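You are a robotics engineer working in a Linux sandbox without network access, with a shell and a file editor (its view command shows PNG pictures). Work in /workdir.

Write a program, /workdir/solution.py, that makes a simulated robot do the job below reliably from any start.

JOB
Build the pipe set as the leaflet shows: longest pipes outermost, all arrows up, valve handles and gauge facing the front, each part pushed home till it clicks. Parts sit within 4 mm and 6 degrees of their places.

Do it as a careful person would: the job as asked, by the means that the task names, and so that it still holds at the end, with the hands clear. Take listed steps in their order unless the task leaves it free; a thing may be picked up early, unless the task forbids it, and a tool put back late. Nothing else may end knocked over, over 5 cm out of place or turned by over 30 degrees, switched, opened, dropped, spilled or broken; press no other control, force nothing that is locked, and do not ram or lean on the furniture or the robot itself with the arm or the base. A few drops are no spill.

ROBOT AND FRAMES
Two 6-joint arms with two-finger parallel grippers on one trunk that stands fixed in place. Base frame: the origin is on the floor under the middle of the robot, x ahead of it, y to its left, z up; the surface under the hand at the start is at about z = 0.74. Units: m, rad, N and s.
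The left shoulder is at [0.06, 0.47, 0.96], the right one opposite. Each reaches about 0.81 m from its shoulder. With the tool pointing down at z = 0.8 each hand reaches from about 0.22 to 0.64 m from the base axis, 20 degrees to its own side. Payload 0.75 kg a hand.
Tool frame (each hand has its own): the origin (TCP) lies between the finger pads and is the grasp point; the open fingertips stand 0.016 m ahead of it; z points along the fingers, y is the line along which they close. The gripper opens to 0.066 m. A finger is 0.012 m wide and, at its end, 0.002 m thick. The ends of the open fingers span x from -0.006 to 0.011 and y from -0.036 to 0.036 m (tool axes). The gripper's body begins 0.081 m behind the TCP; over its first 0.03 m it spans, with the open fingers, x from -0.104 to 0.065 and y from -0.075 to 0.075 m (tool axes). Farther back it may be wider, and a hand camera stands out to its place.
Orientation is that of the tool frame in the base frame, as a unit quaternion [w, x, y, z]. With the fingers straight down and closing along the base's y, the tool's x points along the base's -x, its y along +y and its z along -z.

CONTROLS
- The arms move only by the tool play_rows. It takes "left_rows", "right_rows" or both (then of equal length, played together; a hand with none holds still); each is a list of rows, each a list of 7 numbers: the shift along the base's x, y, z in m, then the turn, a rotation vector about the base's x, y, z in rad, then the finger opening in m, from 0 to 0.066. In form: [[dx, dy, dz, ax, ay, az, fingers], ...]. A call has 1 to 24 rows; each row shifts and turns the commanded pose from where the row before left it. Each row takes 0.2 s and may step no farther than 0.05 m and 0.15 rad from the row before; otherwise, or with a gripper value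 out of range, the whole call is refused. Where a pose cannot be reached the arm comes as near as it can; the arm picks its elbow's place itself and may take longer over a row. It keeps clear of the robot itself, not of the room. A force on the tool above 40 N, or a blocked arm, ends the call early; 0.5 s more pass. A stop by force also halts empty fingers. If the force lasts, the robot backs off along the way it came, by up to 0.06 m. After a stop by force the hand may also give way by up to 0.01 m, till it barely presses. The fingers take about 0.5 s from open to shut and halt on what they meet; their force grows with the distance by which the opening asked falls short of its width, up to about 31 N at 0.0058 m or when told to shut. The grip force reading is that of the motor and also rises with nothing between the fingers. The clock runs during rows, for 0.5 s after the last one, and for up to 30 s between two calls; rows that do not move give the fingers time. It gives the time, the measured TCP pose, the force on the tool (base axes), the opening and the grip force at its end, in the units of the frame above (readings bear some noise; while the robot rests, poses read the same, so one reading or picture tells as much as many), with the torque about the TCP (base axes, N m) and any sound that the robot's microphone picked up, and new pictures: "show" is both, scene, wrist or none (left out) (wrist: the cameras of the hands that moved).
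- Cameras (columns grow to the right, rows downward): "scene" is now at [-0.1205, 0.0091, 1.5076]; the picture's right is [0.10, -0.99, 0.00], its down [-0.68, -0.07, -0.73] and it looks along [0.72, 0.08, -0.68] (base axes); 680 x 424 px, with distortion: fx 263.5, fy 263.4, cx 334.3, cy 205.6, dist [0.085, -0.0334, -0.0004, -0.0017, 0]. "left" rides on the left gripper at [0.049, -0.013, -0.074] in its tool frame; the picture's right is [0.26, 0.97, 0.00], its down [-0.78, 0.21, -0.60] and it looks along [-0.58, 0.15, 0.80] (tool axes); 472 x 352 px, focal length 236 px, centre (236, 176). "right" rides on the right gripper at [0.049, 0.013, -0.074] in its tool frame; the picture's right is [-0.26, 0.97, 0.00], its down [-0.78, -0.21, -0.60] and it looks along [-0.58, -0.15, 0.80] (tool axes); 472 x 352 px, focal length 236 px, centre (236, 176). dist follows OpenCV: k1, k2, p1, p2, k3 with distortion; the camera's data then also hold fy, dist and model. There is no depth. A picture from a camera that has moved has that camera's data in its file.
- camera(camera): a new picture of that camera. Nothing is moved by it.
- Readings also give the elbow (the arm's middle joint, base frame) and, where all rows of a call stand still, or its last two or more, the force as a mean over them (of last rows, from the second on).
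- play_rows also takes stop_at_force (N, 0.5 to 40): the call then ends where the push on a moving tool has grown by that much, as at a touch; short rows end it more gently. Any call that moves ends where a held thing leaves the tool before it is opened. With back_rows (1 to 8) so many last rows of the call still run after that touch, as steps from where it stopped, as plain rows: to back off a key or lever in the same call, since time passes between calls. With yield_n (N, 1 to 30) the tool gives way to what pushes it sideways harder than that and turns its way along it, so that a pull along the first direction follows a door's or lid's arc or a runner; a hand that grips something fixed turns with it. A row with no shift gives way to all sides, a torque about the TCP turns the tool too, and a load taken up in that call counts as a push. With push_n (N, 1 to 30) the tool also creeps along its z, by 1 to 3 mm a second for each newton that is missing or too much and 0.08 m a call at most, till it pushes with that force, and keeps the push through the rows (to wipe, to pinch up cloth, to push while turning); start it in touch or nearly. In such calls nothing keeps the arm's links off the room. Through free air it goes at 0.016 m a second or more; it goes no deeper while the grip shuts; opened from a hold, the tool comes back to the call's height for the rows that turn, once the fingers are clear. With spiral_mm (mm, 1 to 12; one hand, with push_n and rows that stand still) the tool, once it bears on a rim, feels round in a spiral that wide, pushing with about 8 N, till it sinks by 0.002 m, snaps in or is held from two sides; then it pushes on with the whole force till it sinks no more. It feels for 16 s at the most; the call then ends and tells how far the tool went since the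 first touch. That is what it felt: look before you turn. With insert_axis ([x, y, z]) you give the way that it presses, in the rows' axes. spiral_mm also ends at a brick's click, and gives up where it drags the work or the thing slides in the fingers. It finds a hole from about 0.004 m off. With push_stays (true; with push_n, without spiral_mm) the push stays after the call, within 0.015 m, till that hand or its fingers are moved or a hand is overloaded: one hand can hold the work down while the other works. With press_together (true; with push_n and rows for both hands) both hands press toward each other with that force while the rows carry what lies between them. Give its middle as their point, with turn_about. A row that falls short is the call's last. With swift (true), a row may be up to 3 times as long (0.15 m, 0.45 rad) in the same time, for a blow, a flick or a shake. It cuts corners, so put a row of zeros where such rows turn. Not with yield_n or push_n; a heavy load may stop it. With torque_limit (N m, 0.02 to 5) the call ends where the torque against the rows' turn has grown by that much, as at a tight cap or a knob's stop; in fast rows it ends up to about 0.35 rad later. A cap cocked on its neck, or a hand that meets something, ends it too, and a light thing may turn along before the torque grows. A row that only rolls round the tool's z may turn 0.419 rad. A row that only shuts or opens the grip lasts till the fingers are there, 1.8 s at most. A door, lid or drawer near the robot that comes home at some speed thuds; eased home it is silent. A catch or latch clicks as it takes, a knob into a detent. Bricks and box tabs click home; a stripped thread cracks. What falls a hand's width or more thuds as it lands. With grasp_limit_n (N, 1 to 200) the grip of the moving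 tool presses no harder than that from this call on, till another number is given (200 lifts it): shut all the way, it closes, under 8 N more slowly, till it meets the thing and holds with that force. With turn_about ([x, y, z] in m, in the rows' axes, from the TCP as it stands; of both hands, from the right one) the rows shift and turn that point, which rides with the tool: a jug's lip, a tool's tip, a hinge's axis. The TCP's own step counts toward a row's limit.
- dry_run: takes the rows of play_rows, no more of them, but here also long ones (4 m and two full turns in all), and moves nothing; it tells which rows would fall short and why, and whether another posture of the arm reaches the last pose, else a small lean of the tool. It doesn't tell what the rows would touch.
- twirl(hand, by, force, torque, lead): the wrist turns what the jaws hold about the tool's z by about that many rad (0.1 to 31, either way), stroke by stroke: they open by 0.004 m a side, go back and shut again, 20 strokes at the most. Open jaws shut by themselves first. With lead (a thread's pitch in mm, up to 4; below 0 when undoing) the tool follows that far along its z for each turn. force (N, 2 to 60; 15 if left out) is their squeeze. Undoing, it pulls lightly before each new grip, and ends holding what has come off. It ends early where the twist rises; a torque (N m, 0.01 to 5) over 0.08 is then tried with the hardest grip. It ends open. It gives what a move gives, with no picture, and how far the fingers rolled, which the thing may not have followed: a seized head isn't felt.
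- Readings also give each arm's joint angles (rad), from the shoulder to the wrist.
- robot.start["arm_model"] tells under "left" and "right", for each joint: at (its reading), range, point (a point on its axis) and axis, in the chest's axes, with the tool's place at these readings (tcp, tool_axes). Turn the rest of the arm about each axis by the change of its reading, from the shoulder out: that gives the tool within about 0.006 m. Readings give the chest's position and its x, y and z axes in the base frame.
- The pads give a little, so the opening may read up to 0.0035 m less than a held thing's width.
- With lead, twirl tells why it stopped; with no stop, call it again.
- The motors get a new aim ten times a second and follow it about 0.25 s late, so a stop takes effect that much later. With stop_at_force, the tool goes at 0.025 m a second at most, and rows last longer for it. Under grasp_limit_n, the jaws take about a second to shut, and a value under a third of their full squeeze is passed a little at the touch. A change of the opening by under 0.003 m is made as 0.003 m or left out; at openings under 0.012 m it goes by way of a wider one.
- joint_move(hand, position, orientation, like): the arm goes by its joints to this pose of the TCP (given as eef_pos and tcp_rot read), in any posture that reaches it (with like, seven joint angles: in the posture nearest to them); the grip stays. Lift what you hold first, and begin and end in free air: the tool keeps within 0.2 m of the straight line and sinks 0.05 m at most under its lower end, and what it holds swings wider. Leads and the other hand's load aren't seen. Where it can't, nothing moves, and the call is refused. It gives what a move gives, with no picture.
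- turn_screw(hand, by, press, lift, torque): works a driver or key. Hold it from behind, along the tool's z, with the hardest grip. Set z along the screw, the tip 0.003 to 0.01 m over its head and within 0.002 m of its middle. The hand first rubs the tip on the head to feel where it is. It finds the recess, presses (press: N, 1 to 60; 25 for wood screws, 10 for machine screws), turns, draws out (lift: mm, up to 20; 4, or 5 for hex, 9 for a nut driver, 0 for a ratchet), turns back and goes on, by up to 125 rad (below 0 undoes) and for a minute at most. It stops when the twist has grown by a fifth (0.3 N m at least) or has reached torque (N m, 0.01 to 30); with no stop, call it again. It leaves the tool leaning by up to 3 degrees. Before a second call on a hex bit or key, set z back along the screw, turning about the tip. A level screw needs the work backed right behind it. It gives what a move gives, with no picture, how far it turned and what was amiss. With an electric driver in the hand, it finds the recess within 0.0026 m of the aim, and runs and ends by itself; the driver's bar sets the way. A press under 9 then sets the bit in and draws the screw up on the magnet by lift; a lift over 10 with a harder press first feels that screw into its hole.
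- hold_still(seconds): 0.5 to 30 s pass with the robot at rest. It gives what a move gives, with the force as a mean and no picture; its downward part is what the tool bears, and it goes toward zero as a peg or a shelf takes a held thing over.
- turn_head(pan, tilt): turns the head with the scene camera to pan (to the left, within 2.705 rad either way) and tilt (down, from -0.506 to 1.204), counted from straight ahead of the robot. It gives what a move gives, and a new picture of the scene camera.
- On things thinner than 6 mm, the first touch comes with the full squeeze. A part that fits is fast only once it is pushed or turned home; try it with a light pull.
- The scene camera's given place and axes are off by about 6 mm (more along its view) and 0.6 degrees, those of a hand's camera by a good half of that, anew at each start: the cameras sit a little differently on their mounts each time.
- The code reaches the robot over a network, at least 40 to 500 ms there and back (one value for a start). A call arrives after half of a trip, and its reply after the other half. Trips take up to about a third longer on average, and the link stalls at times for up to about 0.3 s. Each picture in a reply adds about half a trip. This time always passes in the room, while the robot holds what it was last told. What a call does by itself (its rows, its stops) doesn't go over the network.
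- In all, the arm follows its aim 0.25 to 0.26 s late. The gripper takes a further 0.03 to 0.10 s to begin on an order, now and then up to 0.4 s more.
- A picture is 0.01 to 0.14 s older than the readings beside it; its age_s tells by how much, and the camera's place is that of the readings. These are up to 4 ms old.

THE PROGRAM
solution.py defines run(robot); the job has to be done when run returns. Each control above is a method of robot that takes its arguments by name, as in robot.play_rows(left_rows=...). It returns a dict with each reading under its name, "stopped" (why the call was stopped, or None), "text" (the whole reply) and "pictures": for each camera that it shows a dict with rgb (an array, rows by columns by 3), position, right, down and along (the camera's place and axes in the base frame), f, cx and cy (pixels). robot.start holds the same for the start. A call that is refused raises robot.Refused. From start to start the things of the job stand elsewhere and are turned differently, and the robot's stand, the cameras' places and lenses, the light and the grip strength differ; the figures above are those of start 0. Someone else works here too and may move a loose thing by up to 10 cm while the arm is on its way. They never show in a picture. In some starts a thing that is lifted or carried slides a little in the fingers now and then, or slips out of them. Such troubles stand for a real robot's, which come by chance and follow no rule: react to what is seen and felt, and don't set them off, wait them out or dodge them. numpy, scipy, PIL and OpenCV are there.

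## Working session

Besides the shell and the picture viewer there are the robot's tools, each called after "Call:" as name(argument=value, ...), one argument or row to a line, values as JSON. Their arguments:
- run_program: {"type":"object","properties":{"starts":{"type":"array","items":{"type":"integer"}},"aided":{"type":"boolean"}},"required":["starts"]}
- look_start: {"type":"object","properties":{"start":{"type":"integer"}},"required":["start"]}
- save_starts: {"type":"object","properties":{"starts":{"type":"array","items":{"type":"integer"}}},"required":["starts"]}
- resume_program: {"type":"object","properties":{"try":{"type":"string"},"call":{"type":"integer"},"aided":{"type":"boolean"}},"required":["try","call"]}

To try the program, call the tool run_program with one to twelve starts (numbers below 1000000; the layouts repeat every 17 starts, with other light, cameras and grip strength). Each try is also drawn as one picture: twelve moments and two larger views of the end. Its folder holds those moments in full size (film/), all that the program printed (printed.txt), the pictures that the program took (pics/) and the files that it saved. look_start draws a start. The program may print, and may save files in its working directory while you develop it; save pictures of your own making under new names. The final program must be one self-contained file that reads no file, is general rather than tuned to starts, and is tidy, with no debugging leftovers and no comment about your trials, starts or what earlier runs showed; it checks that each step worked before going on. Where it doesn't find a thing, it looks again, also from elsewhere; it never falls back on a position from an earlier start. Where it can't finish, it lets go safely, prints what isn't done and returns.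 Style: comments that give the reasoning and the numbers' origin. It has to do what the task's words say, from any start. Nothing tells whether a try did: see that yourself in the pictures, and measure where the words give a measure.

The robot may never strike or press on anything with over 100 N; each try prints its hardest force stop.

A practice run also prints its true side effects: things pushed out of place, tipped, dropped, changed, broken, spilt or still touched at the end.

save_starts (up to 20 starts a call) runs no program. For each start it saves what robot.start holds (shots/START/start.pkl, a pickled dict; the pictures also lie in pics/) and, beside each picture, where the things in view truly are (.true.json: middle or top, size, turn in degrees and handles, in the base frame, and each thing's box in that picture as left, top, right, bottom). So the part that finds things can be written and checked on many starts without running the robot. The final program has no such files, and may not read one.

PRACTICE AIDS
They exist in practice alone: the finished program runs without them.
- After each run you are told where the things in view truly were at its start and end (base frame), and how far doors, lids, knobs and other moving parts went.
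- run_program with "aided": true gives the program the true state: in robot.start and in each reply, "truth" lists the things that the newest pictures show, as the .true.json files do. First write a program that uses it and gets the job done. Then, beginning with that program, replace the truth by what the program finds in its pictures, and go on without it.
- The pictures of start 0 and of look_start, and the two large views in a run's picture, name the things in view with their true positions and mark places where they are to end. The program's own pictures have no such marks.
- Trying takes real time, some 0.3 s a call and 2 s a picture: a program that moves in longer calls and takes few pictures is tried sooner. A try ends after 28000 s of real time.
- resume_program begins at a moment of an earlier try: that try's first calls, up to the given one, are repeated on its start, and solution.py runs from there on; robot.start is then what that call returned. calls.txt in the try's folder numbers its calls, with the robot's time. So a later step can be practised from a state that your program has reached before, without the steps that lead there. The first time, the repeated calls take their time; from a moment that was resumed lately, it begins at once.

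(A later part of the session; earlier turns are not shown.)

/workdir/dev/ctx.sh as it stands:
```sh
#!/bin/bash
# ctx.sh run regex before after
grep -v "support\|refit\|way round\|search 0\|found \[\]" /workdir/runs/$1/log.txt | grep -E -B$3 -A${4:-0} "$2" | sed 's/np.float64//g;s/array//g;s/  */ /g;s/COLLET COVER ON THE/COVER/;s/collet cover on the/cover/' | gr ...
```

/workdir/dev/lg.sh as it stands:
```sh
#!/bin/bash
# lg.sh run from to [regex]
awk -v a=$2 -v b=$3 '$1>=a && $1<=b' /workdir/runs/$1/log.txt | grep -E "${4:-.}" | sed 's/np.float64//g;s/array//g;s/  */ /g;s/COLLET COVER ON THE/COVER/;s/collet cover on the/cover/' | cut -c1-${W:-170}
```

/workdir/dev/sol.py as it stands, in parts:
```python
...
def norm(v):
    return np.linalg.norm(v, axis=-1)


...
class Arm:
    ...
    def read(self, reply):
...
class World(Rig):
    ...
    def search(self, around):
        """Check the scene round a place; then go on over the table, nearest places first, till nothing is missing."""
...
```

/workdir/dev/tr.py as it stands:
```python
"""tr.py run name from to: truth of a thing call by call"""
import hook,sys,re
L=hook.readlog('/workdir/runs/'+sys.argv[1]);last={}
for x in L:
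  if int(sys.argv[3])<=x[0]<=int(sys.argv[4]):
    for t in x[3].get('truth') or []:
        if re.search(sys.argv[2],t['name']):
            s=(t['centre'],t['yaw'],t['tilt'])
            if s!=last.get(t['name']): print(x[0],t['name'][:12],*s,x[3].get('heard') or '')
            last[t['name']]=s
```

```bash
cd /workdir/dev; W=200 ./ctx.sh 027_start152 "slipped out" 22 4; python3 tr.py 027_start152 'check' 0 800 | tail -30; cat s/p7_space.py
```

```text
 373 857s BLUE SERVICE VALVE seat left 1.15 pitch 30 at [ 0.6 1.3 59.9] q [-0.8 0.8 0.9 0.2 0.9 -0.4]
 377 872s watch 0.81
 379 876s miss [-1.3 -0.3 41.1 0.1 0.3 1.1]
 381 881s miss [-2.1 0.2 31. -0.4 0. 0.2]
 383 884s miss [-0.5 0.4 29.4 0. 0.3 -0.4]
 384 886s down 18 [-0.3 -0.8 19. -0.1 0.2 -0.1] [-4.4 4.7 0.9]
 385 887s down 5 [-0.3 -0.7 6.6 -0.1 0.1 0. ] [-2.2 2.9 2.9]
 386 889s down 0 [-0.4 -0.4 1.7 -0. 0.2 0. ] [ 4. -1.9 3.3]
 387 890s push 13 [ 0.4 -0.2 0.6 -0.3 -0.3 0.1] [ 4.4 -3. 18.7]
 388 891s push 17 [ 0.4 -0.5 0.4 -0.2 -0.3 -0.2] [-8.3 8.6 19.2]
 389 892s heard snap
 389 892s push 19 [ 0. -0.3 -0.6 -0.1 -0.1 -0.1] [-8.9 9.6 20.6]
 393 897s check [-0.2 -0.2 0.3 -0.6 0.2 -0.2]
 401 922s inspect 2 [ 0.5 0.6 -0.8] [-0.2 -0.3 -0. ]
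 401 922s CHECK VALVE pick right 2.42 pitch 0 at [-1.6 6.8 20. ] q [ 0.2 0.6 1.8 -0. 0.8 0.8]
 406 935s at [ -2. -1.6 -11.3 -0.1 0.5 -0.7] [-0.1 -0.5 4.8]
 407 936s width 24.9 29.4 33.0
 409 938s CHECK VALVE seat right 0.53 pitch 92 at [ 5.8 19.8 19.1] q [ 0.9 0.9 1.5 -2. 1.3 2.4]
 410 942s TROUBLE the part has slipped out
 411 943s heard thud, thud
 412 944s resync right [ 0.1 0.2 -0. 0.1 -2.2 0. ]
 426 978s search 1 5 [('check valve', None)]
 431 991s search 2 7 [('check valve', None)]
0 check valve [0.49, -0.387, 0.767] 58.0 90 
405 check valve [0.491, -0.387, 0.767] 58.0 90 
407 check valve [0.493, -0.386, 0.767] 58.0 90 
408 check valve [0.491, -0.386, 0.795] 50.0 92 
409 check valve [0.492, -0.386, 0.795] 50.0 92 
410 check valve [0.268, -0.339, 0.747] 14.0 73 
411 check valve [0.391, -0.246, 0.016] 113.0 89 thud, thud
412 check valve [0.384, -0.229, 0.015] 113.0 90 
# ----------------------------------------------------------------------------------------------
# Keeping clear. Obstacles are points on surfaces; the arm that moves is a set of balls.
# ----------------------------------------------------------------------------------------------

PLATFORM_X, PLATFORM_Z = 0.18, 0.83  # the front and the top of the robot's own stand
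COLUMN_RADIUS, COLUMN_Z = 0.1, 1.0   # the foot of each arm on it
UNSEEN_X, UNSEEN_Y = 0.3, 0.605      # the survey does not look beside the robot, where a wall may stand
LINK_RADIUS, LINK_CORE = 0.04, 0.025  # round an arm with its motors, and round its bare tubes
BODY_MARGIN = 4 * MM
HAND_SKIN, FINGER_SKIN, LINK_SKIN = (s.points[thinned(s.points, gap * MM)] for s, gap in (
    (Shape(HAND_SOLIDS), 8), (Shape(FINGERS[1]), 3), (Shape(LINK), 15)))


def hand_skin(opening):
    finger = FINGER_SKIN + Y * opening / 2
    return np.vstack([HAND_SKIN, finger, finger * [1, -1, 1]])


def arm_skin(side, q, opening):
    links = [apply(T, LINK_SKIN) for _, T in robot_solids(side, q, opening)[3:]]
    return np.vstack([apply(tool_pose(side, q), hand_skin(opening)), *links])


def hand_balls(T, opening):
    """The balls of the hand's body and of its fingers, each as (centres, radii), for a stack of poses."""
    finger = FINGER_BALLS[:, :3] + np.reshape(opening, (-1, 1, 1)) * Y / 2
    return [(apply(T, BODY_BALLS[:, :3]), BODY_BALLS[:, 3] + BODY_MARGIN),
            (apply(T, np.concatenate([finger, finger * [1, -1, 1]], 1)), np.tile(FINGER_BALLS[:, 3], 2))]


def tree_of(points):
    return cKDTree(points, leafsize=32, balanced_tree=False)


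def room_among(tree, groups, room):
    """Cut down room, one number for each pose, to the gap between its balls and the tree's points."""
    room = room + np.zeros(len(groups[0][0]))
    for centres, radii in groups:
        left = room > -5 * MM  # those that are hopeless already need no more work
        if left.any():
            gaps = tree.query(centres[left], distance_upper_bound=np.max(radii) + room.max())[0] - radii
            room[left] = np.minimum(room[left], gaps.min(1))
    return room


def front_edge(evidence):
    """The x at which the table begins; nearer than that, the pictures show the floor."""
    grid, votes = np.mgrid[PLATFORM_X:0.4:0.01, -0.45:0.45:0.015].T, 0
    for k, seen in enumerate(evidence.seen):
        at, visible = evidence.look_up(k, np.insert(grid, 2, TABLE_Z, -1))
        votes += (visible * np.where(seen[at] == TABLE, 1, -1)).sum(0)
    return grid[0, np.argmin(np.cumsum(votes) - votes), 0]


def strange_obstacles(evidence):
    """Points on whatever else stands behind and beside the work: the leaflet, walls, other kits.

    They stand where the pictures show neither table nor a known thing, and reach as high as
    no picture sees past them.
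    """
    step = 0.015
    cells = np.mgrid[0.2:0.95:step, -0.85:0.85:step, TABLE_Z + 0.004:1.15:step].transpose(1, 2, 3, 0)
    clear, strange = np.zeros((2, *cells.shape[:3]), bool)
    for k, (seen, shown) in enumerate(zip(evidence.seen, evidence.shown)):
        at, visible = evidence.look_up(k, cells)
        bare = cv2.erode(((seen == TABLE) | (seen == shown) & (shown == WOOD)).astype(np.uint8), np.ones((2, 2))) > 0
        clear |= visible & bare[at]
        strange |= visible & ~bare[at] & np.isin(shown[at], (TABLE, OTHER))
    # Near the robot, what is not table is the floor beyond its edge.
    outskirts = (cells[..., 0, 0] > 0.45) | (abs(cells[..., 0, 1]) > 0.57) & (cells[..., 0, 0] > 0.29)
    ground = cv2.morphologyEx((strange[..., 0] & ~clear[..., 0] & outskirts).astype(np.uint8), cv2.MORPH_OPEN, np.ones((3, 3)))
    solid = np.logical_and.accumulate(~clear, 2) & (cv2.dilate(ground, np.ones((2, 2)))[..., None] > 0)
    return cells[solid & ~binary_erosion(solid, border_value=1)]


class Space:
    """All that one arm has to keep clear of. Where nothing else helps, the margins to things shrink by brush."""

    def __init__(self, arm, points, table, edge, brush):
        self.arm, self.tree, self.table, self.edge, self.brush = arm, tree_of(points), table, edge, brush

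    def room(self, Q, opening, load=None, enough=12 * MM):
        """The least gap round the arm, and round the points of its load (tool axes), in each posture."""
        joints, axes, T = chain(self.arm.side, Q)
        links = np.concatenate([np.linspace(joints[:, k], joints[:, k + 1], 7, axis=1)[:, 1:] for k in (1, 2)], 1)
        bend = joints[:, 2] - UPPER_ARM[0] * unit(np.cross(axes[:, 1], joints[:, 2] - joints[:, 1]))  # behind the elbow
        hand = hand_balls(T, opening) + ([] if load is None else [(apply(T, load), 2 * MM)])
        groups = [*hand, (links, LINK_RADIUS), (bend[:, None], LINK_CORE)]
        # The hand can fold back onto its own arm; the last stretch of the forearm is meant to be near it.
        body, radii = hand[0]
        gaps = [norm(body[:, ::3, None] - links[:, None, :-2]).min(2) - radii[::3] - LINK_CORE]
        for centres, radii in hand:
            off_axis = norm((centres - SHOULDER[self.arm.side])[..., :2])
            gaps.append(np.maximum(off_axis - COLUMN_RADIUS, centres[..., 2] - COLUMN_Z) - radii)
        for centres, radii in groups:
            x, y, z = np.moveaxis(centres, -1, 0)
            height = (centres - self.table[:3, 3]) @ self.table[:3, 2] + 2 * MM  # brushing the table does no harm
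            gaps += [gap - radii for gap in (height, np.maximum(x - PLATFORM_X, z - PLATFORM_Z),
                                             np.maximum(x - UNSEEN_X, UNSEEN_Y - abs(y)))]
        room = np.minimum(enough, np.hstack(gaps).min(1))
        return room_among(self.tree, [(centres, radii - self.brush) for centres, radii in groups], room)

    def route(self, goal, opening, load=None):
        """A paced path from here to the goal: the roomiest that is found, and the slower the tighter it is."""
        for room in np.array([25, 16, 10, 6, 3]) * MM:
            way = self.waypoints(goal, opening, load, room)
            if way is not None:
                return np.vstack([paced(self.arm.side, np.linspace(a, b, 20), 9 * MM + room) for a, b in zip(way, way[1:])])
        raise Trouble("there is no clear way for the %s arm" % self.arm.side)

    def waypoints(self, goal, opening, load, room):
        """Postures from here to the goal, such that straight joint moves between them keep that room.

        The shortest way through random postures is checked leg by leg, and legs that fail are struck off.
        """
        side, ends = self.arm.side, np.array([self.arm.q, goal])
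        T, end_room = tool_pose(side, ends), self.room(ends, opening, load, room)

        def spare(Q):
            """The room beyond what is needed. Near both ends it may be as tight as it is there."""
            away = np.array([norm(apply(tool_pose(side, Q), HAND_CORNERS) - apply(end, HAND_CORNERS)).max(1) for end in T])
            needed = np.minimum((end_room[:, None] - 1.5 * MM + 4 * room * away).min(0), room - 1e-6)
            return self.room(Q, opening, load, room) - needed

        # From either end: up, back along the fingers, towards the shoulder and a little to any side.
        near = T[RNG.integers(2, size=200)]
        ways = [1.2 * Z, -near[:, :3, 2], unit(SHOULDER[side] - near[:, :3, 3]), 0.5 * RNG.normal(size=(200, 3))]
        near[:, :3, 3] += sum(way * RNG.uniform(0, 0.55, (200, 1)) ** 3 for way in ways)
        nodes = joints_for(side, near)
        nodes[120:, 3:] = ends[0, 3:] + RNG.uniform(size=(80, 3)) * (ends[1, 3:] - ends[0, 3:])
        nodes[170:, :3] = posture(self.arm, 0.33, 0.37, 1.08, 0, 0)[:3] + RNG.normal(0, (0.5, 0.25, 0.25), (30, 3))
        nodes = nodes[leeway(nodes) > 0]
        nodes = np.vstack([ends, nodes[spare(nodes) >= 0]])
        lengths = norm((nodes[:, None] - nodes) * JOINT_LEVERS) + 1e-9
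        costs, passed = lengths + 0.03, set()
        for _ in range(80):
            before = dijkstra(costs, indices=1, return_predecessors=True)[1]
            if before[0] < 0:
                break
            way = [0]
            while way[-1] != 1:
                way.append(before[way[-1]])
            for a, b in set(zip(way, way[1:])) - passed:
                Q = np.linspace(nodes[a], nodes[b], int(lengths[a, b] / 0.012) + 5)
                gaps = spare(Q)
                if gaps.min() < 0:
                    # Other legs that pass near the worst posture are likely to fail as well, so they are tried later.
                    off = (nodes - Q[gaps.argmin()]) * JOINT_LEVERS
                    squares = (off ** 2).sum(1)[:, None]
                    ahead = (squares - off @ off.T) / lengths
                    nearest = np.clip(ahead, 0, lengths)
                    costs += 0.2 * np.exp(-(squares - 2 * ahead * nearest + nearest ** 2) / 0.08 ** 2)
                    costs[a, b] = costs[b, a] = np.inf
                    break
                passed.add((a, b))
            else:
                return nodes[way]


HAND_CORNERS = np.array([(0, 0, 16), (-122, 0, -96), (63, 0, -70), (0, 76, -72), (0, -76, -72)]) * MM
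JOINT_LEVERS = np.array([0.6, 0.6, 0.45, 0.2, 0.2, 0.13])  # about how far the hand moves for a radian of each joint
```

```bash
cd /workdir/dev; W=210 ./lg.sh 027_start127 0 900 | awk '/GAUGE/{f=1} /RED TAPED PLASTIC/{f=0} f' | grep -v "support\|search 0\|found \[\]\|way round" | cut -c1-210 | head -130
```

```text
 504 1236s GAUGE pick right 0.89 pitch 15 at [ 0. -1. 70.] q [-0.1 0.5 1.6 0.3 0.9 -1.4]
 507 1247s refit [-0. -0.1 0.8] [ 0.2 -0.6 -1.5] [ 56. 47. 54. 57. 56. 50. 51. 48. -9. -21. -20. -15. 35. -11. -23. -22. -16.] [109. 138.]
 512 1255s at [ 0.5 1.4 0.5 0.3 -0.3 0.3] [ 8.7 -0.7 -4. ]
 513 1256s width 23.5 25.0 33.0
 515 1259s refit [-1.4 -0.8 0.4] [-0.1 -0.3 0.3] [ 84. -16. 84. 46. 97. 77. 39. 58. 14. -8. 8. 19. 92. 17. 12. 6. 4.] [184. 235.]
 515 1259s GAUGE seat right 0.47 pitch 15 at [ 1.4 -1.9 70.1] q [ 0.6 0.7 0.9 0.2 1.4 -1.1]
 516 1265s watch 0.9
 518 1271s refit [-0. -0.2 0.1] [0.3 0. 0.6] [ 66. -14. 45. 23. -3. 58. 31. 34. -1. -10. 3. 5. 46. 6. -10. -9. -6.] [128. 177.]
 518 1271s measure (([ 0. , -0. , -0. , 0.1, 0. , 0.2]), 0.68) (([ 0. , 0.3, -0. , 0.2, 0.3, 0. ]), 0.69) (([-1.6, 0.3, 0.5, -0. , 0.3, -0. ]), 0.78)
 518 1271s refit [ 0. -0. -0.] [-0. -0. 0.1] [135. 122. 130. 15. 127. 128. 23. 110. 71. 20. 58. 58. 115. 78. 50. 41. 38.] [265. 372.]
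 518 1271s miss [-0.7 5.3 41.9 0.3 -0.1 -0.7]
 520 1276s measure (([-0. , -0. , 0. , 0. , -0.1, -0.1]), 0.7) (([-0.1, 0. , 0.3, -0.1, -0. , 0. ]), 0.65) (([-0.1, 0. , -0. , -0.1, 0. , -0.1]), 0.76)
 520 1276s miss [-0.8 1.7 30.8 0. 0.3 -0.2]
 522 1279s measure (([ 0. , -0. , 0. , 0.1, 0.1, 0. ]), 0.67) (([ 0.1, -0. , -0.1, 0.2, 0.1, -0. ]), 0.66) (([-0.1, -0.1, -0.5, -0. , 0. , 0. ]), 0.77)
 522 1279s miss [-2.1 2.1 36.5 0.2 0.1 0.1]
 524 1282s measure (([-0. , 0. , -0. , 0. , -0. , -0.1]), 0.67) (([-0. , -0. , 0.1, -0. , -0. , 0. ]), 0.65) (([-0.2, -0. , 0.2, -0. , 0. , 0. ]), 0.77)
 524 1282s miss [-0.9 1.9 33.3 0.5 0.2 0.1]
 526 1284s measure (([-0. , -0. , 0.1, -0. , 0.1, 0.3]), 0.67) (([ 0.1, -0. , -0. , 0.1, -0. , -0. ]), 0.67) (([ 0.3, 0.1, -0.3, -0. , -0. , -0. ]), 0.78)
 526 1284s miss [-0.2 2.9 35.2 0.3 0.1 0. ]
 527 1286s down 18 [-1.8 2.4 26.8 0.8 0.6 0. ] [15.4 9.6 3.6]
 528 1292s wiggled [-5.4 2.7 29.4 0.6 0.4 0.4] [ 7. 4.6 -0.3]
 529 1293s down 18 [-3.4 1.7 27. 1.1 0.5 0.5] [ 3.8 3.4 -1.9]
 530 1299s wiggled [-4.9 3.1 29.7 0.7 0.4 0.6] [ 0. -1.7 -4. ]
 531 1300s down 18 [-3. 1.7 26.9 0.9 0.5 0.5] [-0.7 0.7 -1.5]
 531 1300s TROUBLE the gauge caught on the rim
 540 1318s GAUGE seat right 0.62 pitch 15 at [ 1.5 -2.1 70.2] q [ 0.6 0.7 1. 0.2 1.4 -1.1]
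 542 1327s watch 0.9
 544 1332s refit [ 1.4 -0.2 5.3] [1.5 0.4 0.3] [ 40. 52. 61. 29. -18. 9. -1. 42. -8. -23. -18. -16. 29. -19. -11. -12. -15.] [128. 182.]
 544 1332s measure (([ 0. , 0. , -0.1, 0. , 0. , 0.1]), 0.69) (([0.1, 0.4, 0.4, 0.1, 0.2, 0. ]), 0.73) (([ 0.3, -0.3, 0.1, 0. , 0.2, 0. ]), 0.77)
 544 1332s refit [ 0. -0. 0.] [-0. 0. 0.] [125. 121. 116. 33. 108. 120. 40. 112. 51. 22. 36. 41. 112. 72. 42. 30. 32.] [244. 341.]
 544 1332s miss [-2.3 1.8 40.1 1.6 -0.7 -0.9]
 546 1336s measure (([-0.1, -0. , 0.2, -0.1, 0. , -0.3]), 0.74) (([ 0. , 0.2, 0.2, 0. , -0. , 0. ]), 0.66) (([-0.1, -0.1, -0.1, -0. , 0.1, -0.1]), 0.79)
 546 1336s miss [-0.2 3.1 34.6 0.5 0.4 0.1]
 548 1340s measure (([ 0.1, 0. , -0.2, 0.1, -0.2, 0.4]), 0.73) (([-0. , 0.1, 0.2, -0.1, 0. , 0. ]), 0.7) (([-0.1, 0. , 0.3, 0. , 0. , -0. ]), 0.76)
 548 1340s miss [-1.4 1.7 35.1 0.6 0.2 -0.4]
 550 1342s measure (([-0.1, -0.1, 0.2, -0.1, 0.1, -0.1]), 0.73) (([ 0. , 0. , 0.1, 0. , 0.1, -0. ]), 0.68) (([-0.1, 0.3, -0. , 0. , -0. , 0. ]), 0.78)
 550 1342s miss [-1.6 2.6 37.4 0.6 0.3 0. ]
 552 1345s measure (([ 0. , -0. , 0. , 0.1, 0. , 0.2]), 0.74) (([ 0. , -0. , 0.1, -0. , -0.1, -0. ]), 0.68) (([-0.1, -0.2, -0.3, -0. , -0. , 0. ]), 0.77)
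 552 1345s miss [-1.1 2.3 35.2 0.5 0.4 0. ]
 553 1348s down 18 [-0.2 3.2 26.3 1.1 0.3 -0.1] [16.1 10.1 3.7]
 554 1353s wiggled [-4.9 4.3 29.2 0.9 0.4 0.4] [12.7 7.8 1.2]
 555 1354s down 18 [-3.3 3.1 26.3 1.2 0.6 0.3] [14.9 11.7 3.9]
 556 1360s wiggled [-4.1 3.5 28.8 0.7 0.3 0.5] [ 6.6 3.6 -0.3]
 557 1361s down 18 [-2.9 3. 26.4 1. 0.5 0.4] [15.6 11.5 3.4]
 557 1361s TROUBLE the gauge caught on the rim
 565 1380s GAUGE set_down right 1.33 pitch 15 at [ 1.8 -1.7 75.7] q [ 0.4 0.5 1.7 0.3 1.1 -2.1]
 568 1390s refit [ 0. 0. -0.1] [-0.2 0.1 -0.5] [ 78. -18. 77. 24. -5. 61. 44. 68. -0. -18. -1. 1. 64. 38. -7. -5. 2.] [154. 216.]
 570 1395s set down [-0.4 -0.2 -0.2 0.2 0.5 -0. ] [-0.2 0.1 6.1]
 578 1409s inspect 2 [ 0. -1.4 -0. ] [0. 0. 4.1]
 578 1409s GAUGE pick right 1.41 pitch 15 at [ 0. -1. 84.] q [ 0.4 0.5 1.7 0.3 1.1 -2.2]
 580 1416s refit [-0.5 -0.3 -0.2] [ 0.2 -0.2 -2.1] [ 51. 46. 45. 44. 45. 35. -20. -36. -31. -40. 0. -29. -30. -41. -33.] [ 97. 132.]
 582 1420s at [ 0. 0.3 0.1 -0.1 0. -0.1] [ 0.7 -1.3 2.5]
 583 1421s width 23.2 25.0 33.1
 585 1424s refit [ 1.8 -1.1 5.6] [ 1.8 -1.1 0.4] [ 49. 49. 54. 1. -10. 1. -3. 47. -34. -37. -33. -39. 9. -30. -23. -26. -26.] [114. 161.]
 585 1424s GAUGE seat right 0.87 pitch 14 at [-1. -1. 89.9] q [ 0.6 0.7 0.8 0.2 1.5 -1.1]
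 586 1430s watch 0.93
 588 1436s refit [0. 0.1 0.2] [0. 0. 0.6] [ 56. 3. 51. 37. 5. 52. 32. 44. -16. -20. -20. -17. 39. -4. -17. -18. -22.] [107. 146.]
 588 1436s measure (([-0. , -0. , 0.1, 0. , 0.1, 0. ]), 0.72) (([-0.1, 0.1, -0. , 0.5, 0. , 0. ]), 0.62) (([-0.1, -0.3, 0.2, -0. , 0.2, 0.1]), 0.76)
 588 1436s refit [ 0. -0. -0.] [ 0. -0. 0.] [136. 131. 129. 48. 127. 131. 39. 124. 65. 12. 42. 51. 120. 96. 24. 18. 2.] [258. 347.]
 588 1436s miss [-0.4 1.2 36.4 -0.9 -0.3 -0.4]
 590 1441s measure (([ 0. , 0. , -0.1, -0. , 0.1, -0.2]), 0.72) (([0. , 0. , 0. , 0.3, 0.2, 0. ]), 0.63) (([ 0.3, -0.1, -0.1, -0. , 0.1, -0.1]), 0.78)
 590 1441s miss [-1.6 2.3 30.9 -0.3 0. 0.1]
 592 1444s measure (([-0. , -0.1, 0.1, 0. , 0.1, 0.1]), 0.72) (([-0.1, 0. , -0. , 0. , -0. , -0. ]), 0.63) (([-0.2, 0.2, 0.4, -0. , -0. , 0.1]), 0.72)
 592 1444s miss [-1. 2.2 32.1 0.1 0.1 0.1]
 594 1447s measure (([-0. , 0. , -0. , 0. , -0. , 0.1]), 0.7) (([ 0.1, 0.1, -0. , -0. , 0.1, 0. ]), 0.62) (([-0.3, -0.4, -0.4, -0. , 0. , 0. ]), 0.75)
 594 1447s miss [-1. 2.2 36.1 0.5 0.1 -0. ]
 596 1450s measure (([ 0. , 0. , -0.1, -0. , -0. , -0. ]), 0.7) (([ 0. , 0. , -0.1, -0.1, 0.1, 0. ]), 0.64) (([ 0.5, 0.5, 0. , 0.1, -0. , 0. ]), 0.72)
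 596 1450s miss [-2. 2.3 37.5 0.7 0.4 0.1]
 597 1452s down 18 [-1.8 3.3 27.9 1. 0.5 0. ] [5.3 5.1 0. ]
 598 1458s wiggled [-4.4 3.5 30.3 0.5 0.3 0.2] [ 3.8 1.6 -1.9]
 599 1459s down 18 [-3.7 3.6 27.8 1.2 0.6 0.4] [15.1 12.3 5.4]
 600 1465s wiggled [-0.7 4.1 29.9 0.4 0.2 -0.1] [15.4 8.9 5.6]
 601 1466s down 18 [-1.1 4.6 31. 1.5 0.7 0.2] [ 0.8 -0.6 -0.4]
 601 1466s TROUBLE the gauge caught on the rim
 609 1483s GAUGE seat right 1.31 pitch 14 at [-0.8 -1. 90.1] q [ 0.6 0.7 0.8 0.2 1.5 -1.1]
 611 1491s watch 0.93
 613 1497s refit [-1.4 0.1 3.6] [-0.1 2.8 0.2] [ 65. -4. 60. 26. 10. 59. 25. 52. 7. -26. -9. -3. 46. 2. -18. -19. -17.] [115. 143.]
 613 1497s measure (([-0. , -0.1, 0.2, -0. , 0.2, 0.2]), 0.71) (([ 0. , 0.1, -0.2, 0.3, 0.2, 0. ]), 0.64) (([ 0.2, -0.3, 0.4, -0. , 0.2, 0.1]), 0.72)
 613 1497s refit [-0. -0. -0.] [ 0. 0. -0.2] [148. 148. 143. 38. 143. 143. 26. 135. 74. 8. 53. 43. 135. 102. 39. 21. 23.] [285. 380.]
 613 1497s miss [-2.7 1.5 41.4 0.2 -3. -0.2]
 615 1502s measure (([-0. , -0. , -0. , 0. , 0. , -0.1]), 0.72) (([ 0.1, 0.1, -0.2, 0.1, 0.1, 0. ]), 0.61) (([-0.2, 0.1, -0.2, -0. , 0. , -0. ]), 0.72)
 615 1502s miss [-0.8 2.9 35.3 0.4 0. -0.2]
 617 1505s measure (([ 0. , 0.1, -0. , -0. , -0. , 0. ]), 0.72) (([ 0. , 0.1, -0.1, 0. , 0.1, 0. ]), 0.63) (([-0.1, -0.2, -0.3, -0.1, 0. , -0. ]), 0.72)
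 617 1505s miss [-1.5 2.5 35.6 0.5 0.4 0.2]
 619 1508s measure (([-0. , -0. , -0.1, 0.1, -0.1, -0. ]), 0.72) (([ 0. , 0.1, -0.1, -0.1, 0.1, 0. ]), 0.66) (([ 0. , -0.1, 0.2, -0. , 0. , -0. ]), 0.72)
 619 1508s miss [-0.1 2.4 35.6 0.8 0.1 0.3]
 621 1511s measure (([ 0. , 0. , -0. , -0.1, 0.1, -0.1]), 0.73) (([ 0. , 0.1, -0. , 0.1, 0.1, -0. ]), 0.62) (([-0.2, -0.1, -0.3, -0. , -0. , 0.1]), 0.71)
 621 1511s miss [-1.1 1.8 35.5 0.3 0.2 0.1]
 622 1513s down 18 [-1.9 2.7 27.6 0.9 0.6 -0.1] [ 4.3 3.6 -0.4]
 623 1518s wiggled [-4.7 3.9 28.9 0.7 0.4 0.2] [11.9 6.6 1. ]
 624 1520s down 18 [-3.6 3.2 27.9 1.4 0.7 0.3] [14.8 11.2 5.1]
 625 1525s wiggled [-5.3 3.5 31.6 0.8 0.3 0.4] [ 1.4 0.2 -2. ]
 626 1527s down 18 [-4.1 4.2 27.8 1.3 0.9 0.2] [15.5 10.6 5.4]
 626 1527s TROUBLE the gauge caught on the rim
 635 1550s GAUGE set_down right 0.87 pitch 17 at [ 3.6 -0.8 93.2] q [ 0.6 0.4 1.8 0.3 1.1 -2. ]
 638 1561s refit [-0.1 -0.1 0. ] [-0. -0.5 -0.4] [ 60. -16. 59. 25. -5. 59. 23. 51. -21. -24. -9. -3. 48. -1. -18. -17. -18.] [118. 164.]
 640 1565s set down [-0.3 0.8 -0.4 0. 0.4 -0.1] [0.2 0. 8.5]
 648 1583s inspect 2 [ 0.1 -2.7 -0. ] [0. 0. 0.1]
 648 1583s GAUGE pick right 0.93 pitch 15 at [ 0. -1. 70.] q [ 0.6 0.4 1.8 0.3 0.9 -2. ]
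 650 1588s refit [-0.2 0.1 -0.2] [ 0.5 -0.3 -0.2] [ 39. 37. 50. 44. 49. 16. -22. -34. -26. -29. 20. -28. -26. -33. -24.] [105. 147.]
 652 1592s at [ 0.7 0.1 -0.1 0.2 -0.1 -0.2] [ 0.1 -0.9 3.7]
 653 1593s width 23.2 25.0 33.0
 655 1596s refit [ 0.5 -1.3 -0.2] [ 1. -0.2 0.2] [ 67. -19. 65. 14. -6. 42. 32. 45. -17. -12. -2. -2. 59. 6. -7. -8. -9.] [135. 196.]
 655 1596s GAUGE seat right 1.65 pitch 15 at [-0.6 -2. 69.9] q [ 0.6 0.7 0.9 0.2 1.4 -1.1]
 656 1601s watch 0.83
 658 1607s refit [ 0.1 0.1 -0.4] [ 0.4 -0.3 0.4] [ 65. -12. 54. 23. -17. 58. 28. 55. 9. -9. -5. 2. 54. 4. -8. -3. -1.] [126. 175.]
 658 1607s measure (([-0. , -0. , 0.1, -0.1, 0.1, -0. ]), 0.71) (([-0.1, 0.2, -0.1, 0.3, 0.1, 0. ]), 0.7) (([ 0.5, -0.7, 0.7, 0. , 0.2, -0.1]), 0.72)
 658 1607s refit [ 0. 0. -0.] [ 0. -0. -0.] [143. 137. 137. 31. 136. 139. 41. 130. 66. 22. 66. 54. 130. 86. 42. 37. 43.] [273. 372.]
 658 1607s miss [-4.2 0.7 41.1 0.1 0.3 0.2]
 660 1612s measure (([ 0.1, -0. , 0. , 0.1, 0. , 0.2]), 0.74) (([-0. , 0.3, 0.3, -0.3, 0.1, 0. ]), 0.68) (([-0.4, -0.1, 0.1, -0.1, 0.1, 0. ]), 0.78)
 660 1612s miss [-0.1 1.4 29.7 0.3 0.3 -0.3]
 662 1615s measure (([-0. , -0. , -0.1, 0. , -0. , 0.1]), 0.74) (([ 0.1, 0. , -0.2, 0. , 0.1, -0. ]), 0.64) (([ 0.1, -0.1, -0.2, 0. , 0. , -0.1]), 0.77)
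 662 1615s miss [-1.4 1.7 34.4 0.2 0.1 -0.3]
 664 1618s measure (([-0. , -0. , 0.1, -0. , 0.1, -0. ]), 0.73) (([-0.1, -0. , -0.3, 0.2, 0.1, -0. ]), 0.68) (([ 0. , 0.2, -0.3, 0.1, -0. , 0.1]), 0.75)
 664 1618s miss [-1.7 2.1 35.8 0.2 -0. -0.1]
 666 1620s measure (([ 0. , -0. , -0. , 0.1, -0. , 0.2]), 0.74) (([-0.1, 0.1, -0.2, 0. , -0. , -0. ]), 0.71) (([-0.3, -0.1, -0.1, -0. , 0. , -0. ]), 0.74)
 666 1620s miss [-1.3 3. 35.5 0.6 0.5 0.1]
 667 1622s down 18 [-1.3 2.7 27.1 0.8 0.5 -0.1] [14.6 9.7 4.7]
 668 1628s wiggled [-4.9 3.3 29.2 0.6 0.2 0.3] [11. 7.6 1.6]
 669 1630s down 18 [-3.8 3.5 27.4 1.3 0.7 0.5] [14.4 12.1 4.1]
 670 1635s wiggled [-4.3 3.5 29.2 0.5 0.3 0.2] [ 7.5 3.9 -0.4]
 671 1636s down 18 [-3.8 3.9 27.6 1.4 0.9 0.3] [14.6 11. 4.7]
 671 1636s TROUBLE the gauge caught on the rim
 679 1656s GAUGE seat right 1.84 pitch 15 at [-0.9 -1.9 69.7] q [ 0.6 0.7 0.9 0.2 1.5 -1.1]
 681 1664s watch 0.87
 684 1671s refit [-0. 0. -0.] [ 0.1 -0.2 0.3] [80. -7. 80. 34. -8. 76. 43. 68. -8. -9. 0. 5. 61. 6. -1. -2. -1.] [152. 204.]
 684 1671s measure (([-0. , -0. , 0.1, -0.1, 0.2, -0.1]), 0.7) (([-0.1, 0. , -0.2, -0. , 0.2, -0. ]), 0.69) (([ 0.2, -0.5, 0.8, 0. , 0.2, -0. ]), 0.79)
 684 1671s refit [-0. -0. 0.] [0. 0. 0.] [149. 146. 149. 42. 140. 144. 53. 137. 44. 30. 60. 52. 122. 93. 48. 38. 43.] [287. 393.]
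 684 1671s miss [-2.9 -1.1 44. 0.2 -0.3 -0.2]
 686 1676s measure (([ 0. , 0.1, 0. , -0.1, 0.1, -0.1]), 0.73) (([-0.1, 0.2, -0.1, -0.2, 0.1, 0. ]), 0.67) (([-0.1, -0.1, -0.1, -0. , 0. , -0. ]), 0.77)
```

```bash
cd /workdir/dev; cat > t56.py <<'E'
import glob,re,sys
import numpy as np
rows=[]
for f in sorted(glob.glob('/workdir/runs/02[3-7]_*/log.txt')):
    L=open(f).read().split('\n');last=''
    for i,l in enumerate(L):
        if re.search(r' (pick|take_over|slide) ',l): last=l
        m=re.search(r'^\s*(\d+)\s+\d+s\s+at \[(.*?)\] \[(.*?)\]',l)
        if m:
            v=np.array(m[2].split(),float);F=np.array(m[3].split(),float)
            nxt=' | '.join(re.sub(r'\s+',' ',x)[:60] for x in L[i+1:i+7] if re.search('width|TROUBLE|refit',x))
            rows.append((np.linalg.norm(v[:3]),f.split('/')[3],re.sub(r'\s+',' ',last)[:70],v[:3],F,nxt))
d=np.array([r[0] for r in rows]);print(len(d),np.percentile(d,[50,90,95,99]))
for r in sorted(rows,key=lambda r:-r[0])[:22]: print(round(r[0],1),*r[1:])
E
python3 t56.py | cut -c1-260; grep -l "slipped out" ../runs/02[3-7]_*/log.txt
```

```text
1173 [0.82462113 1.15758369 1.30766968 2.73763692]
11.6 027_start152  401 922s CHECK VALVE pick right 2.42 pitch 0 at [-1.6 6.8 20. ] q [ 0 [ -2.   -1.6 -11.3] [-0.1 -0.5  4.8]  407 936s width 24.9 29.4 33.0 |  409 938s refit [ 0. -0.1 14.6] [0. 2.5 0.5] [ 15. 7. 80. 23 |  410 942s TROUBLE the part has slipped
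5.2 025_start88  343 830s COLLET COVER ON THE LONG PLASTIC PIPE pick left 12.28 pitch  [-3.1  1.3 -4. ] [14.8 -8.7 -5.7]  351 844s width 27.9 29.0 33.3 |  353 847s refit [ 4.8 -0. 1.3] [-1. -0.4 0.6] [ 56. 67. 66.  |  356 856s refit [-0. -0.1 0.5] [ 0.8 -0.6 -
4.7 024_start72  260 762s COLLET COVER ON THE LONG PLASTIC PIPE pick left 2.97 pitch 4 [-3.8 -0.1 -2.7] [-3.4  7.9  8.2]  269 786s width 28.1 29.0 33.0 |  271 790s refit [0.9 0.3 2.9] [-0.3 -0.4 0.3] [ 37. 37. 33.  |  274 802s refit [ 0.6 -0.2 -0.3] [ 0.2 1.6 
4.5 024_start72  192 573s COLLET COVER ON THE BLUE TAPED COPPER PIPE pick left 2.9 pit [-3.2  1.2 -3. ] [-2.4  8.8  9.2]  201 598s width 28.1 29.0 32.9 |  203 601s refit [ 2.5 -0. 2.6] [-0.3 1.8 0.3] [ 49. 45. 45.  |  207 616s refit [-0.2 0.3 0.7] [ 0.4 -0.7 -
4.4 024_start67  176 480s COLLET COVER ON THE RED TAPED COPPER PIPE pick right 3.73 pi [ 2.7 -2.8 -2.1] [ 8.4 11.1 -3.9]  186 504s width 26.9 29.0 30.9 |  188 506s refit [ 6.2 0.6 -7.5] [ 0.3 -0.1 -0.3] [ 44. 34. 3 |  192 519s refit [ 0.7 0.2 -0.5] [-0.5 1.7 0
4.3 024_start68  448 1087s CHECK VALVE take_over left 4.46 pitch 17 at [-0. -0. 20.] q [-0.2  1.7 -3.9] [-1.9  2.8 -3.8]  459 1112s width 28.4 29.4 33.1 |  463 1118s refit [1.7 1.6 3.4] [ 0. -1.1 -2.3] [ 94. 85. 88. |  468 1139s refit [-0.3 -0.1 0.5] [-0. -0.3
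4.2 024_start66  319 795s COLLET COVER ON THE LONG PLASTIC PIPE pick right 3.29 pitch  [-2.  -1.6 -3.3] [ 2.5  1.5 -4.3]  328 814s width 27.6 29.0 32.8 |  330 816s refit [ 4.4 -0.5 -0.4] [-0.2 -0.9 0.2] [ 53. 46. 4 |  333 828s refit [0.3 0.1 0.5] [-0.6 3.5 0.6
3.8 026_start135  178 492s COLLET COVER ON THE RED TAPED COPPER PIPE pick left 4.09 pit [-1.4 -2.9 -2.1] [-2.1  2.8  3.6]  186 513s width 27.7 29.0 33.5 |  188 516s refit [-0.7 0. 3.6] [-0.2 0.1 0.2] [ 53. 5. 51. 48 |  192 532s refit [ 0.3 -0. -0.1] [ 0. 0.1 -
3.6 026_start135  286 784s COLLET COVER ON THE LONG PLASTIC PIPE pick left 2.79 pitch 4 [-1.7 -2.  -2.4] [-3.5  2.2  2.9]  293 798s width 27.9 29.0 32.7 |  295 801s refit [-0. -0. 3.5] [-0.2 1.6 0.2] [ 56. 33. 49. 4 |  299 816s refit [ 0.1 0. -0. ] [ 0.2 -1.3 
3.4 027_start126  547 1271s BLANKING PLUG take_over right 6.84 pitch -99 at [-1.5 -6.6  [ 0.4 -0.1  3.4] [-2.3  0.   3.7]  560 1304s width 18.5 20.0 33.2 |  564 1308s refit [-0.1 -0.5 2.6] [0.2 1.1 0.6] [30. 19. 26.  |  573 1340s refit [1.4 0.3 2. ] [-0.3 3.3 
3.2 024_start75  210 589s COLLET COVER ON THE BLUE TAPED COPPER PIPE pick left 3.1 pit [-3.1 -0.4 -0.8] [-0.9  4.4  8. ]  219 612s width 27.8 29.0 33.3 |  221 615s refit [-0.7 0.3 0.6] [ 0.3 1.5 -0.3] [ 49. -25. 43 |  225 630s refit [ 0.2 -0. 0.1] [ 0.4 -0.4 -
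2.8 024_start67  234 628s COLLET COVER ON THE BLUE TAPED COPPER PIPE pick left 3.25 pi [-1.1  2.5 -0.6] [ 4.4 -9.3  8.3]  243 649s width 28.1 29.0 31.1 |  245 652s refit [-0.6 0. 0.6] [ 0. -0.2 -0. ] [ 35. -17. 35. |  249 666s refit [0.3 0. 0.5] [ 0.8 1.9 -0.8
2.7 025_start87  648 1562s TEST LINK take_over left 6.07 pitch 4 at [-45. 0. 12.] q [- [ 1.6 -0.9  2. ] [-0.4  2.7 -5.1]  659 1589s width 27.7 29.4 32.6 |  663 1594s refit [-1.2 0.5 -0.6] [-0.8 -0.6 -0.7] [ 58. -20. |  668 1610s refit [0.2 0.2 0.6] [-0.3 0.8 -
2.6 026_start118  286 658s COLLET COVER ON THE LONG PLASTIC PIPE pick left 2.76 pitch 4 [-2.1 -0.7 -1.3] [3.  1.5 6.6]  295 676s width 27.8 29.0 32.9 |  297 679s refit [0.8 0.1 0.7] [-0.3 1.8 0.3] [ 55. 50. 49. 4 |  302 694s refit [0.2 0. 0. ] [ 0.7 -0.3 -0.7]
2.5 023_start55  426 980s CHECK VALVE pick right 2.73 pitch 34 at [ 1.6 5.9 71.5] q [  [-2.  -1.5  0.1] [ 2.5  4.3 -5.5]  434 995s width 28.2 29.4 32.5 |  436 998s refit [ 0.3 -0.9 -0.4] [0.8 1. 1.3] [83. 13. 77. 4 |  440 1012s refit [-0. 0.2 1.2] [-0.4 1.5 -0
2.4 026_start113  201 505s COLLET COVER ON THE BLUE TAPED COPPER PIPE pick left 2.95 pi [-1.5 -1.8 -0.5] [-7.7  4.   7.4]  210 523s width 27.9 29.0 33.1 |  212 526s refit [ 0.7 -0.5 -0.2] [-0.1 1.5 0.1] [ 33. 18. 31 |  216 540s refit [ 0.4 -0. -0.3] [ 0.5 -0. 
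2.4 027_start122  215 561s COLLET COVER ON THE RED TAPED COPPER PIPE pick right 3.04 pi [ 1.8 -1.3 -0.9] [-7.5 -7.4 10. ]  224 584s width 28.0 29.0 33.5 |  226 587s refit [-1.1 -0.9 1.9] [-1.6 1.7 1.7] [ 47. -22. 39 |  229 599s refit [-0.1 -0.2 0.3] [ 0.8 -0.2
2.3 027_start123  251 604s COLLET COVER ON THE LONG COPPER PIPE pick right 2.79 pitch 4 [0.6 1.1 1.9] [2.6 1.9 1.1]  260 625s width 27.9 29.0 32.0 |  262 627s refit [-1.5 0.1 -2.3] [ 0.2 -1. -0.2] [ 35. -27. - |  265 638s refit [ 0.2 -0. 0.2] [-0.4 1.9 0.4] [ 
2.2 024_start81  711 1950s TEST LINK pick right 6.11 pitch 1 at [-43.3 6.5 10.2] q [ 0 [ 1.  -0.9  1.8] [15.1  4.6 -5.1]  719 1967s width 28.0 29.4 32.8 |  721 1970s refit [-1. -0.9 -1.3] [-0.8 -1. 0.2] [76. -0. 64. |  725 1987s refit [-0.2 0.4 1.1] [ 0.8 -2.1
2.2 026_start106  269 716s COLLET COVER ON THE LONG PLASTIC PIPE pick left 2.89 pitch 4 [ 0.6  1.7 -1.3] [-4.4 10.2  5.8]  278 738s width 28.2 29.0 32.7 |  280 741s refit [1.9 0. 0.3] [ 0.1 2.9 -0.1] [ 42. 42. 39. 4 |  284 756s refit [-0.2 0.1 0.7] [-0.3 -2. 0
2.2 025_start88  475 1102s RED SERVICE VALVE pick left 1.13 pitch 45 at [ 0. 0. 20.] q [ 0.1  1.2 -1.8] [ 4.7 -5.4 -4.1]  484 1121s width 27.7 29.4 33.2 |  486 1124s refit [1.1 0.4 1. ] [ 0.6 -0. 0.1] [124. 98. 86.  |  489 1131s refit [0. 0. 0.] [-0. -0.1 0. ]
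2.2 026_start113  237 587s COLLET COVER ON THE LONG COPPER PIPE pick left 2.83 pitch 45 [ 0.7  2.  -0.4] [-0.9 -2.6  4.3]  246 607s width 27.9 29.0 32.8 |  248 610s refit [ 0.7 -0.4 -0.4] [-0.6 2.5 0.6] [ 32. -16. 2 |  252 626s refit [ 0.4 -0.4 -0.6] [ 0.2 -0.
../runs/023_start60/log.txt
../runs/023_start62/log.txt
../runs/024_start79/log.txt
../runs/025_start86/log.txt
../runs/026_start103/log.txt
../runs/026_start135/log.txt
../runs/027_start120/log.txt
../runs/027_start121/log.txt
../runs/027_start122/log.txt
../runs/027_start152/log.txt
```

```bash
cd /workdir/dev; W=210 ./lg.sh 027_start127 684 760 | grep -v "support\|search 0\|found \[\]\|way round\|measure\|refit" | head -50; sed -n 1,95p s/p3_arms.py; grep -n "LIMIT\|def leeway" -A2 s/p1_maths.py; cat rp.py | head -30
```

```text
 684 1671s miss [-2.9 -1.1 44. 0.2 -0.3 -0.2]
 686 1676s miss [-0.9 0.5 33.1 0.2 -0.1 -0. ]
 687 1678s down 18 [-1.6 1.7 26.3 0.7 0.4 0.4] [12.4 9.5 5.5]
 688 1684s wiggled [-4.8 3. 28.7 0.6 0.3 0.3] [ 7.9 5.2 -1.3]
 689 1685s down 18 [-4.1 2.9 27.1 1.3 0.6 0.6] [14.3 11.3 4.2]
 690 1691s wiggled [-4.2 2.6 28.2 0.5 0.3 0.3] [10. 6.3 0.3]
 691 1692s down 18 [-3.4 2.6 27.2 1.4 0.7 0.5] [15.2 11.1 4.6]
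 691 1692s TROUBLE the gauge caught on the rim
 699 1708s GAUGE set_down right 1.53 pitch 15 at [-0.8 -1.9 69.7] q [ 0.4 0.5 1.7 0.3 1.1 -2.1]
 704 1722s set down [ 0.3 0.8 -0.2 0.2 0.1 0.1] [-2.1 -1.5 8.4]
 713 1740s inspect 2 [-0.7 -2.2 0. ] [0. 0. 0.8]
 713 1740s GAUGE pick right 1.83 pitch 15 at [ 0. -1. 70.] q [ 0.4 0.5 1.7 0.3 1. -2.1]
 717 1749s at [ 0.1 0.4 -0.7 -0.1 -0.2 0. ] [ 0.8 -0.8 1.9]
 718 1750s width 23.2 25.0 33.2
 720 1753s GAUGE seat right 1.27 pitch 15 at [-0.2 -2.1 70.1] q [ 0.6 0.7 0.9 0.2 1.4 -1.1]
 721 1758s watch 0.87
 723 1764s miss [-1.8 0.6 40.2 0. -0.2 -0.1]
 725 1769s miss [-0.7 1.7 30. 0. 0.4 -0.5]
 727 1772s miss [-0.6 1.4 32.8 0.3 0. -0.1]
 729 1775s miss [-0.8 0.3 30.3 0. 0.1 -0.2]
 730 1777s down 18 [-0.6 1. 23.8 0.4 0.2 0.2] [12.9 10. 4.7]
 731 1782s wiggled [-0.6 1.4 21.6 -0. -0.1 0.3] [-6.7 -4.2 -4.8]
 732 1783s down 18 [-0.4 1.1 17.6 -0.1 -0.1 0.1] [16. 10.8 1.5]
 733 1785s down 5 [-0.1 0.6 5.7 -0. -0.1 -0.2] [15. 9.8 1.5]
 734 1786s down 0 [-0.1 0.8 0.7 0. -0.1 -0.3] [15.9 10.7 1.5]
 735 1788s push 13 [ 0.4 -0.1 0.3 0. -0.4 0.4] [6.7 4.6 9.6]
 736 1789s heard snap
 736 1789s push 17 [ 0.6 0.4 -0.8 -0.1 -0.2 0.4] [-7.7 -5.8 16.4]
 740 1793s check [-0. 0.2 -0.7 1. -0.1 1.8]
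 748 1813s inspect 2 [ 1.2 -0.2 -0.2] [-0.3 0.3 -0. ]
 748 1813s RED TAPED PLASTIC PIPE pick left 0.6 pitch 30 at [-0. -0. 59.] q [-0.5 0.6 1.7 0.6 1.1 -2.2]
 753 1827s at [ 0.3 -0.4 0.7 -0.1 -0. 0. ] [ 1.8 -1.5 3.8]
 754 1828s width 13.2 15.0 32.7
 756 1831s RED TAPED PLASTIC PIPE seat left 0.25 pitch 31 at [-0.9 -0.2 58. ] q [-0.7 0.5 1.2 -0.4 1. 0.7]
 758 1842s watch 0.97
 760 1846s miss [-2.8 1.9 41.6 -0.3 2. 0.1]
# ----------------------------------------------------------------------------------------------
# The arms. Paths are planned in true joint angles and sent as rows that make up for the joints'
# offsets, sag and friction.
# ----------------------------------------------------------------------------------------------

WIDE, EMPTY = 0.066, 0.005  # finger openings; no part is thinner than 13 mm
# Fitted to where the joints come to rest after moves in free air. A joint stops short of its aim
# by its sag and by its band of friction; the second rows are per N m of the arm's own weight on it.
# The bands are taken on the low side, so that corrections close in rather than swing.
SAG = np.array([(0, -3, -3.5, -1, -0.5, 0), (0, -2.4, -1.2, -12.5, -11.6, -8.9)]) * 1e-3
BAND = np.array([(4.2, 1.5, 6, 1.5, 1, 3), (0, 1.35, 0, 2, 0, 0)]) * 1e-3
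STIFFNESS = np.array([90, 205, 215, 40, 95, 20])  # N m / rad
# The most that is planned for one row: two thirds of the limits, which leaves room for the above.
ROW_SHIFT, ROW_TURN = 0.034, 0.11


class Trouble(Exception):
    """A step did not go as planned; the caller looks again and tries anew."""


def from_quaternion(q):
    return Rotation.from_quat(np.roll(q, -1)).as_matrix()


def twist_between(A, B):
    """Shift and turn, in base axes, that take pose A to pose B."""
    return np.concatenate([B[..., :3, 3] - A[..., :3, 3],
                           rotvec(B[..., :3, :3] @ np.swapaxes(A[..., :3, :3], -1, -2))], -1)


def lag(side, q, going=0):
    """How far each joint's aim must lie from q, for joints that are going up (1), down (-1) or neither."""
    origins, axes, T = chain(side, q)
    # Rough masses of the upper arm, the forearm and the hand, and how many joints bear each.
    lumps = ((0.8, origins[1:3].mean(0), 2), (0.7, origins[2:4].mean(0), 3), (0.9, apply(T, (-0.015, 0, -0.12)), 6))
    weight = sum((np.cross(at - origins, -9.8 * mass * Z) * axes).sum(1) * (np.arange(6) < n) for mass, at, n in lumps)
    return SAG[0] + SAG[1] * weight + going * (BAND[0] + BAND[1] * abs(weight))


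class Arm:
    def __init__(self, side, reply):
        self.side = side
        self.signs = np.array([-1, 1, 1, -1, 1, -1]) if side == "left" else np.ones(6)  # it reads mirrored
        self.errors = np.zeros(12)  # of the six joint readings, then of the camera's mount
        self.opening, self.held, self.palette = WIDE, None, Palette()
        self.release = WIDE  # the opening that lets go of what it holds
        self.fumbles = 0     # the troubles since it last took hold of something
        self.way_out = None  # while it is in a tight spot: the pose to which it backs off
        self.read(reply)
        picture = reply["pictures"][side]
        axes = rot(rotvec(np.column_stack([picture[k] for k in ("right", "down", "along")])))
        self.mount = inv(tool_pose(side, self.reading)) @ pose(picture["position"], axes)
        self.assume(self.reading + lag(side, self.q))

    def read(self, reply):
        q = np.delete(reply[self.side + "_joint angles"], 2) * self.signs
        T = pose(reply[self.side + "_eef_pos"], from_quaternion(reply[self.side + "_tcp_rot"]))
        # The angles are rounded to 1 mrad but the position to 0.1 mm, so that sharpens them.
        weight = 1 / np.repeat([1e-4, 1e-3, 5e-4], [3, 3, 6])
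        A = np.vstack([jacobian(self.side, q), np.eye(6)]) * weight[:, None]
        b = np.r_[twist_between(tool_pose(self.side, q), T), np.zeros(6)] * weight
        self.reading = q + np.linalg.lstsq(A, b, rcond=None)[0]
        self.force = np.array(reply.get(self.side + "_mean force", reply[self.side + "_ft_force"]))
        self.torque = np.array(reply[self.side + "_torque"])
        self.width = reply[self.side + "_gripper_width"]
        self.squeeze = reply[self.side + "_gripper_force"]  #D

    @property
    def q(self):
        return self.reading + self.errors[:6]

    @property
    def T(self):
        return tool_pose(self.side, self.q)

    def camera(self):
        """The camera's pose in the tool frame."""
        return moved(self.mount, self.errors[6:], self.mount[:3, 3])

    def assume(self, aim):
        """Take this as the motors' aim, from which the next rows count."""
        self.aim, self.bias, self.going = aim, np.zeros(6), np.zeros(6)
        self.adrift = False  # whether the aim has been lost track of

    def break_off(self, unplayed, stopped):
        """Work out roughly where the aim is: at the last row that was played or, after a stop, where the torques tell."""
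        T = tool_pose(self.side, self.aim)
        for row in np.array(unplayed)[::-1]:
            T = moved(T, -row[:6], T[:3, 3])
        self.aim, self.adrift = joints_for(self.side, T), True
        if stopped:
            self.aim = self.reading + lag(self.side, self.q) - self.give(self.force, self.torque)

    def give(self, force, torque=(0, 0, 0), point=None):
        """How far the joints' aim must lie ahead for the tool to press that hard."""
160:def leeway(q):
161-    """How far the nearest joint is from the end of its range; below 0 the pose is out of reach."""
162-    return np.minimum(q - Q_LOW, Q_HIGH - q).min(-1)
"""rp.py run ck calls [cols scale]: replay offline from a checkpoint; overlays of the last fit at those calls."""
from ds import *
import hook,os
class Done(BaseException): pass
class Replay:
    class Refused(Exception): pass
    def __init__(s,L,n,last): s.L={x[0]:x for x in L};s.start=L[0][3];s.n=n;s.last=last
    def __getattr__(s,name):
        def g(**k):
            s.n+=1
            if s.n>s.last or s.n not in s.L: raise Done
            x=s.L[s.n]
            if x[1]!=name or set(x[2])!=set(k): print('DIVERGED at',s.n,name,list(k),x[1],list(x[2]));raise Done
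            return x[3]
        return g
def at(run,ck,last=10**6):
    d='/workdir/runs/'+run;R=Replay(hook.readlog(d),ck,last);w=Fitter(R);hook.restore(w,vars(sol),f'{d}/ck{ck}.pkl')
    return w,R
def views_at(w,R,n):
    r=R.L[n][3];w.note(r);return [View(r['pictures'][a.side],a,w.other(a)) for a in w.arms if a.side in r['pictures']]
def ov(v,scene,wanted,scale=1.4):
    P,u,n,a,b,o=outline(v,wanted,scene,3);im=cv2.resize(v.rgb,None,fx=scale,fy=scale,interpolation=cv2.INTER_CUBIC)
    if len(P):
        off,su=edges_near(v,u,n,a,b,4);sh=su*np.exp(-.5*(off/.7)**2);sh=sh.sum(1)/(sh.sum(1)+.06)
        for x,s,c in zip((u+.5)*scale-.5,sh,a!=b): cv2.circle(im,tuple(np.round(x).astype(int)),1,((0,255,0) if s>.5 else (255,0,255)) if c else (255,255,0),-1)
    return im[::-1,::-1]
if __name__=='__main__':
    calls=[int(x) for x in sys.argv[3].split(',')];w,R=at(sys.argv[1],int(sys.argv[2]),max(calls));ims={}
    np.set_printoptions(precision=1);fit0=sol.fit
    def fit1(views,free,scene,*a,**k):
```

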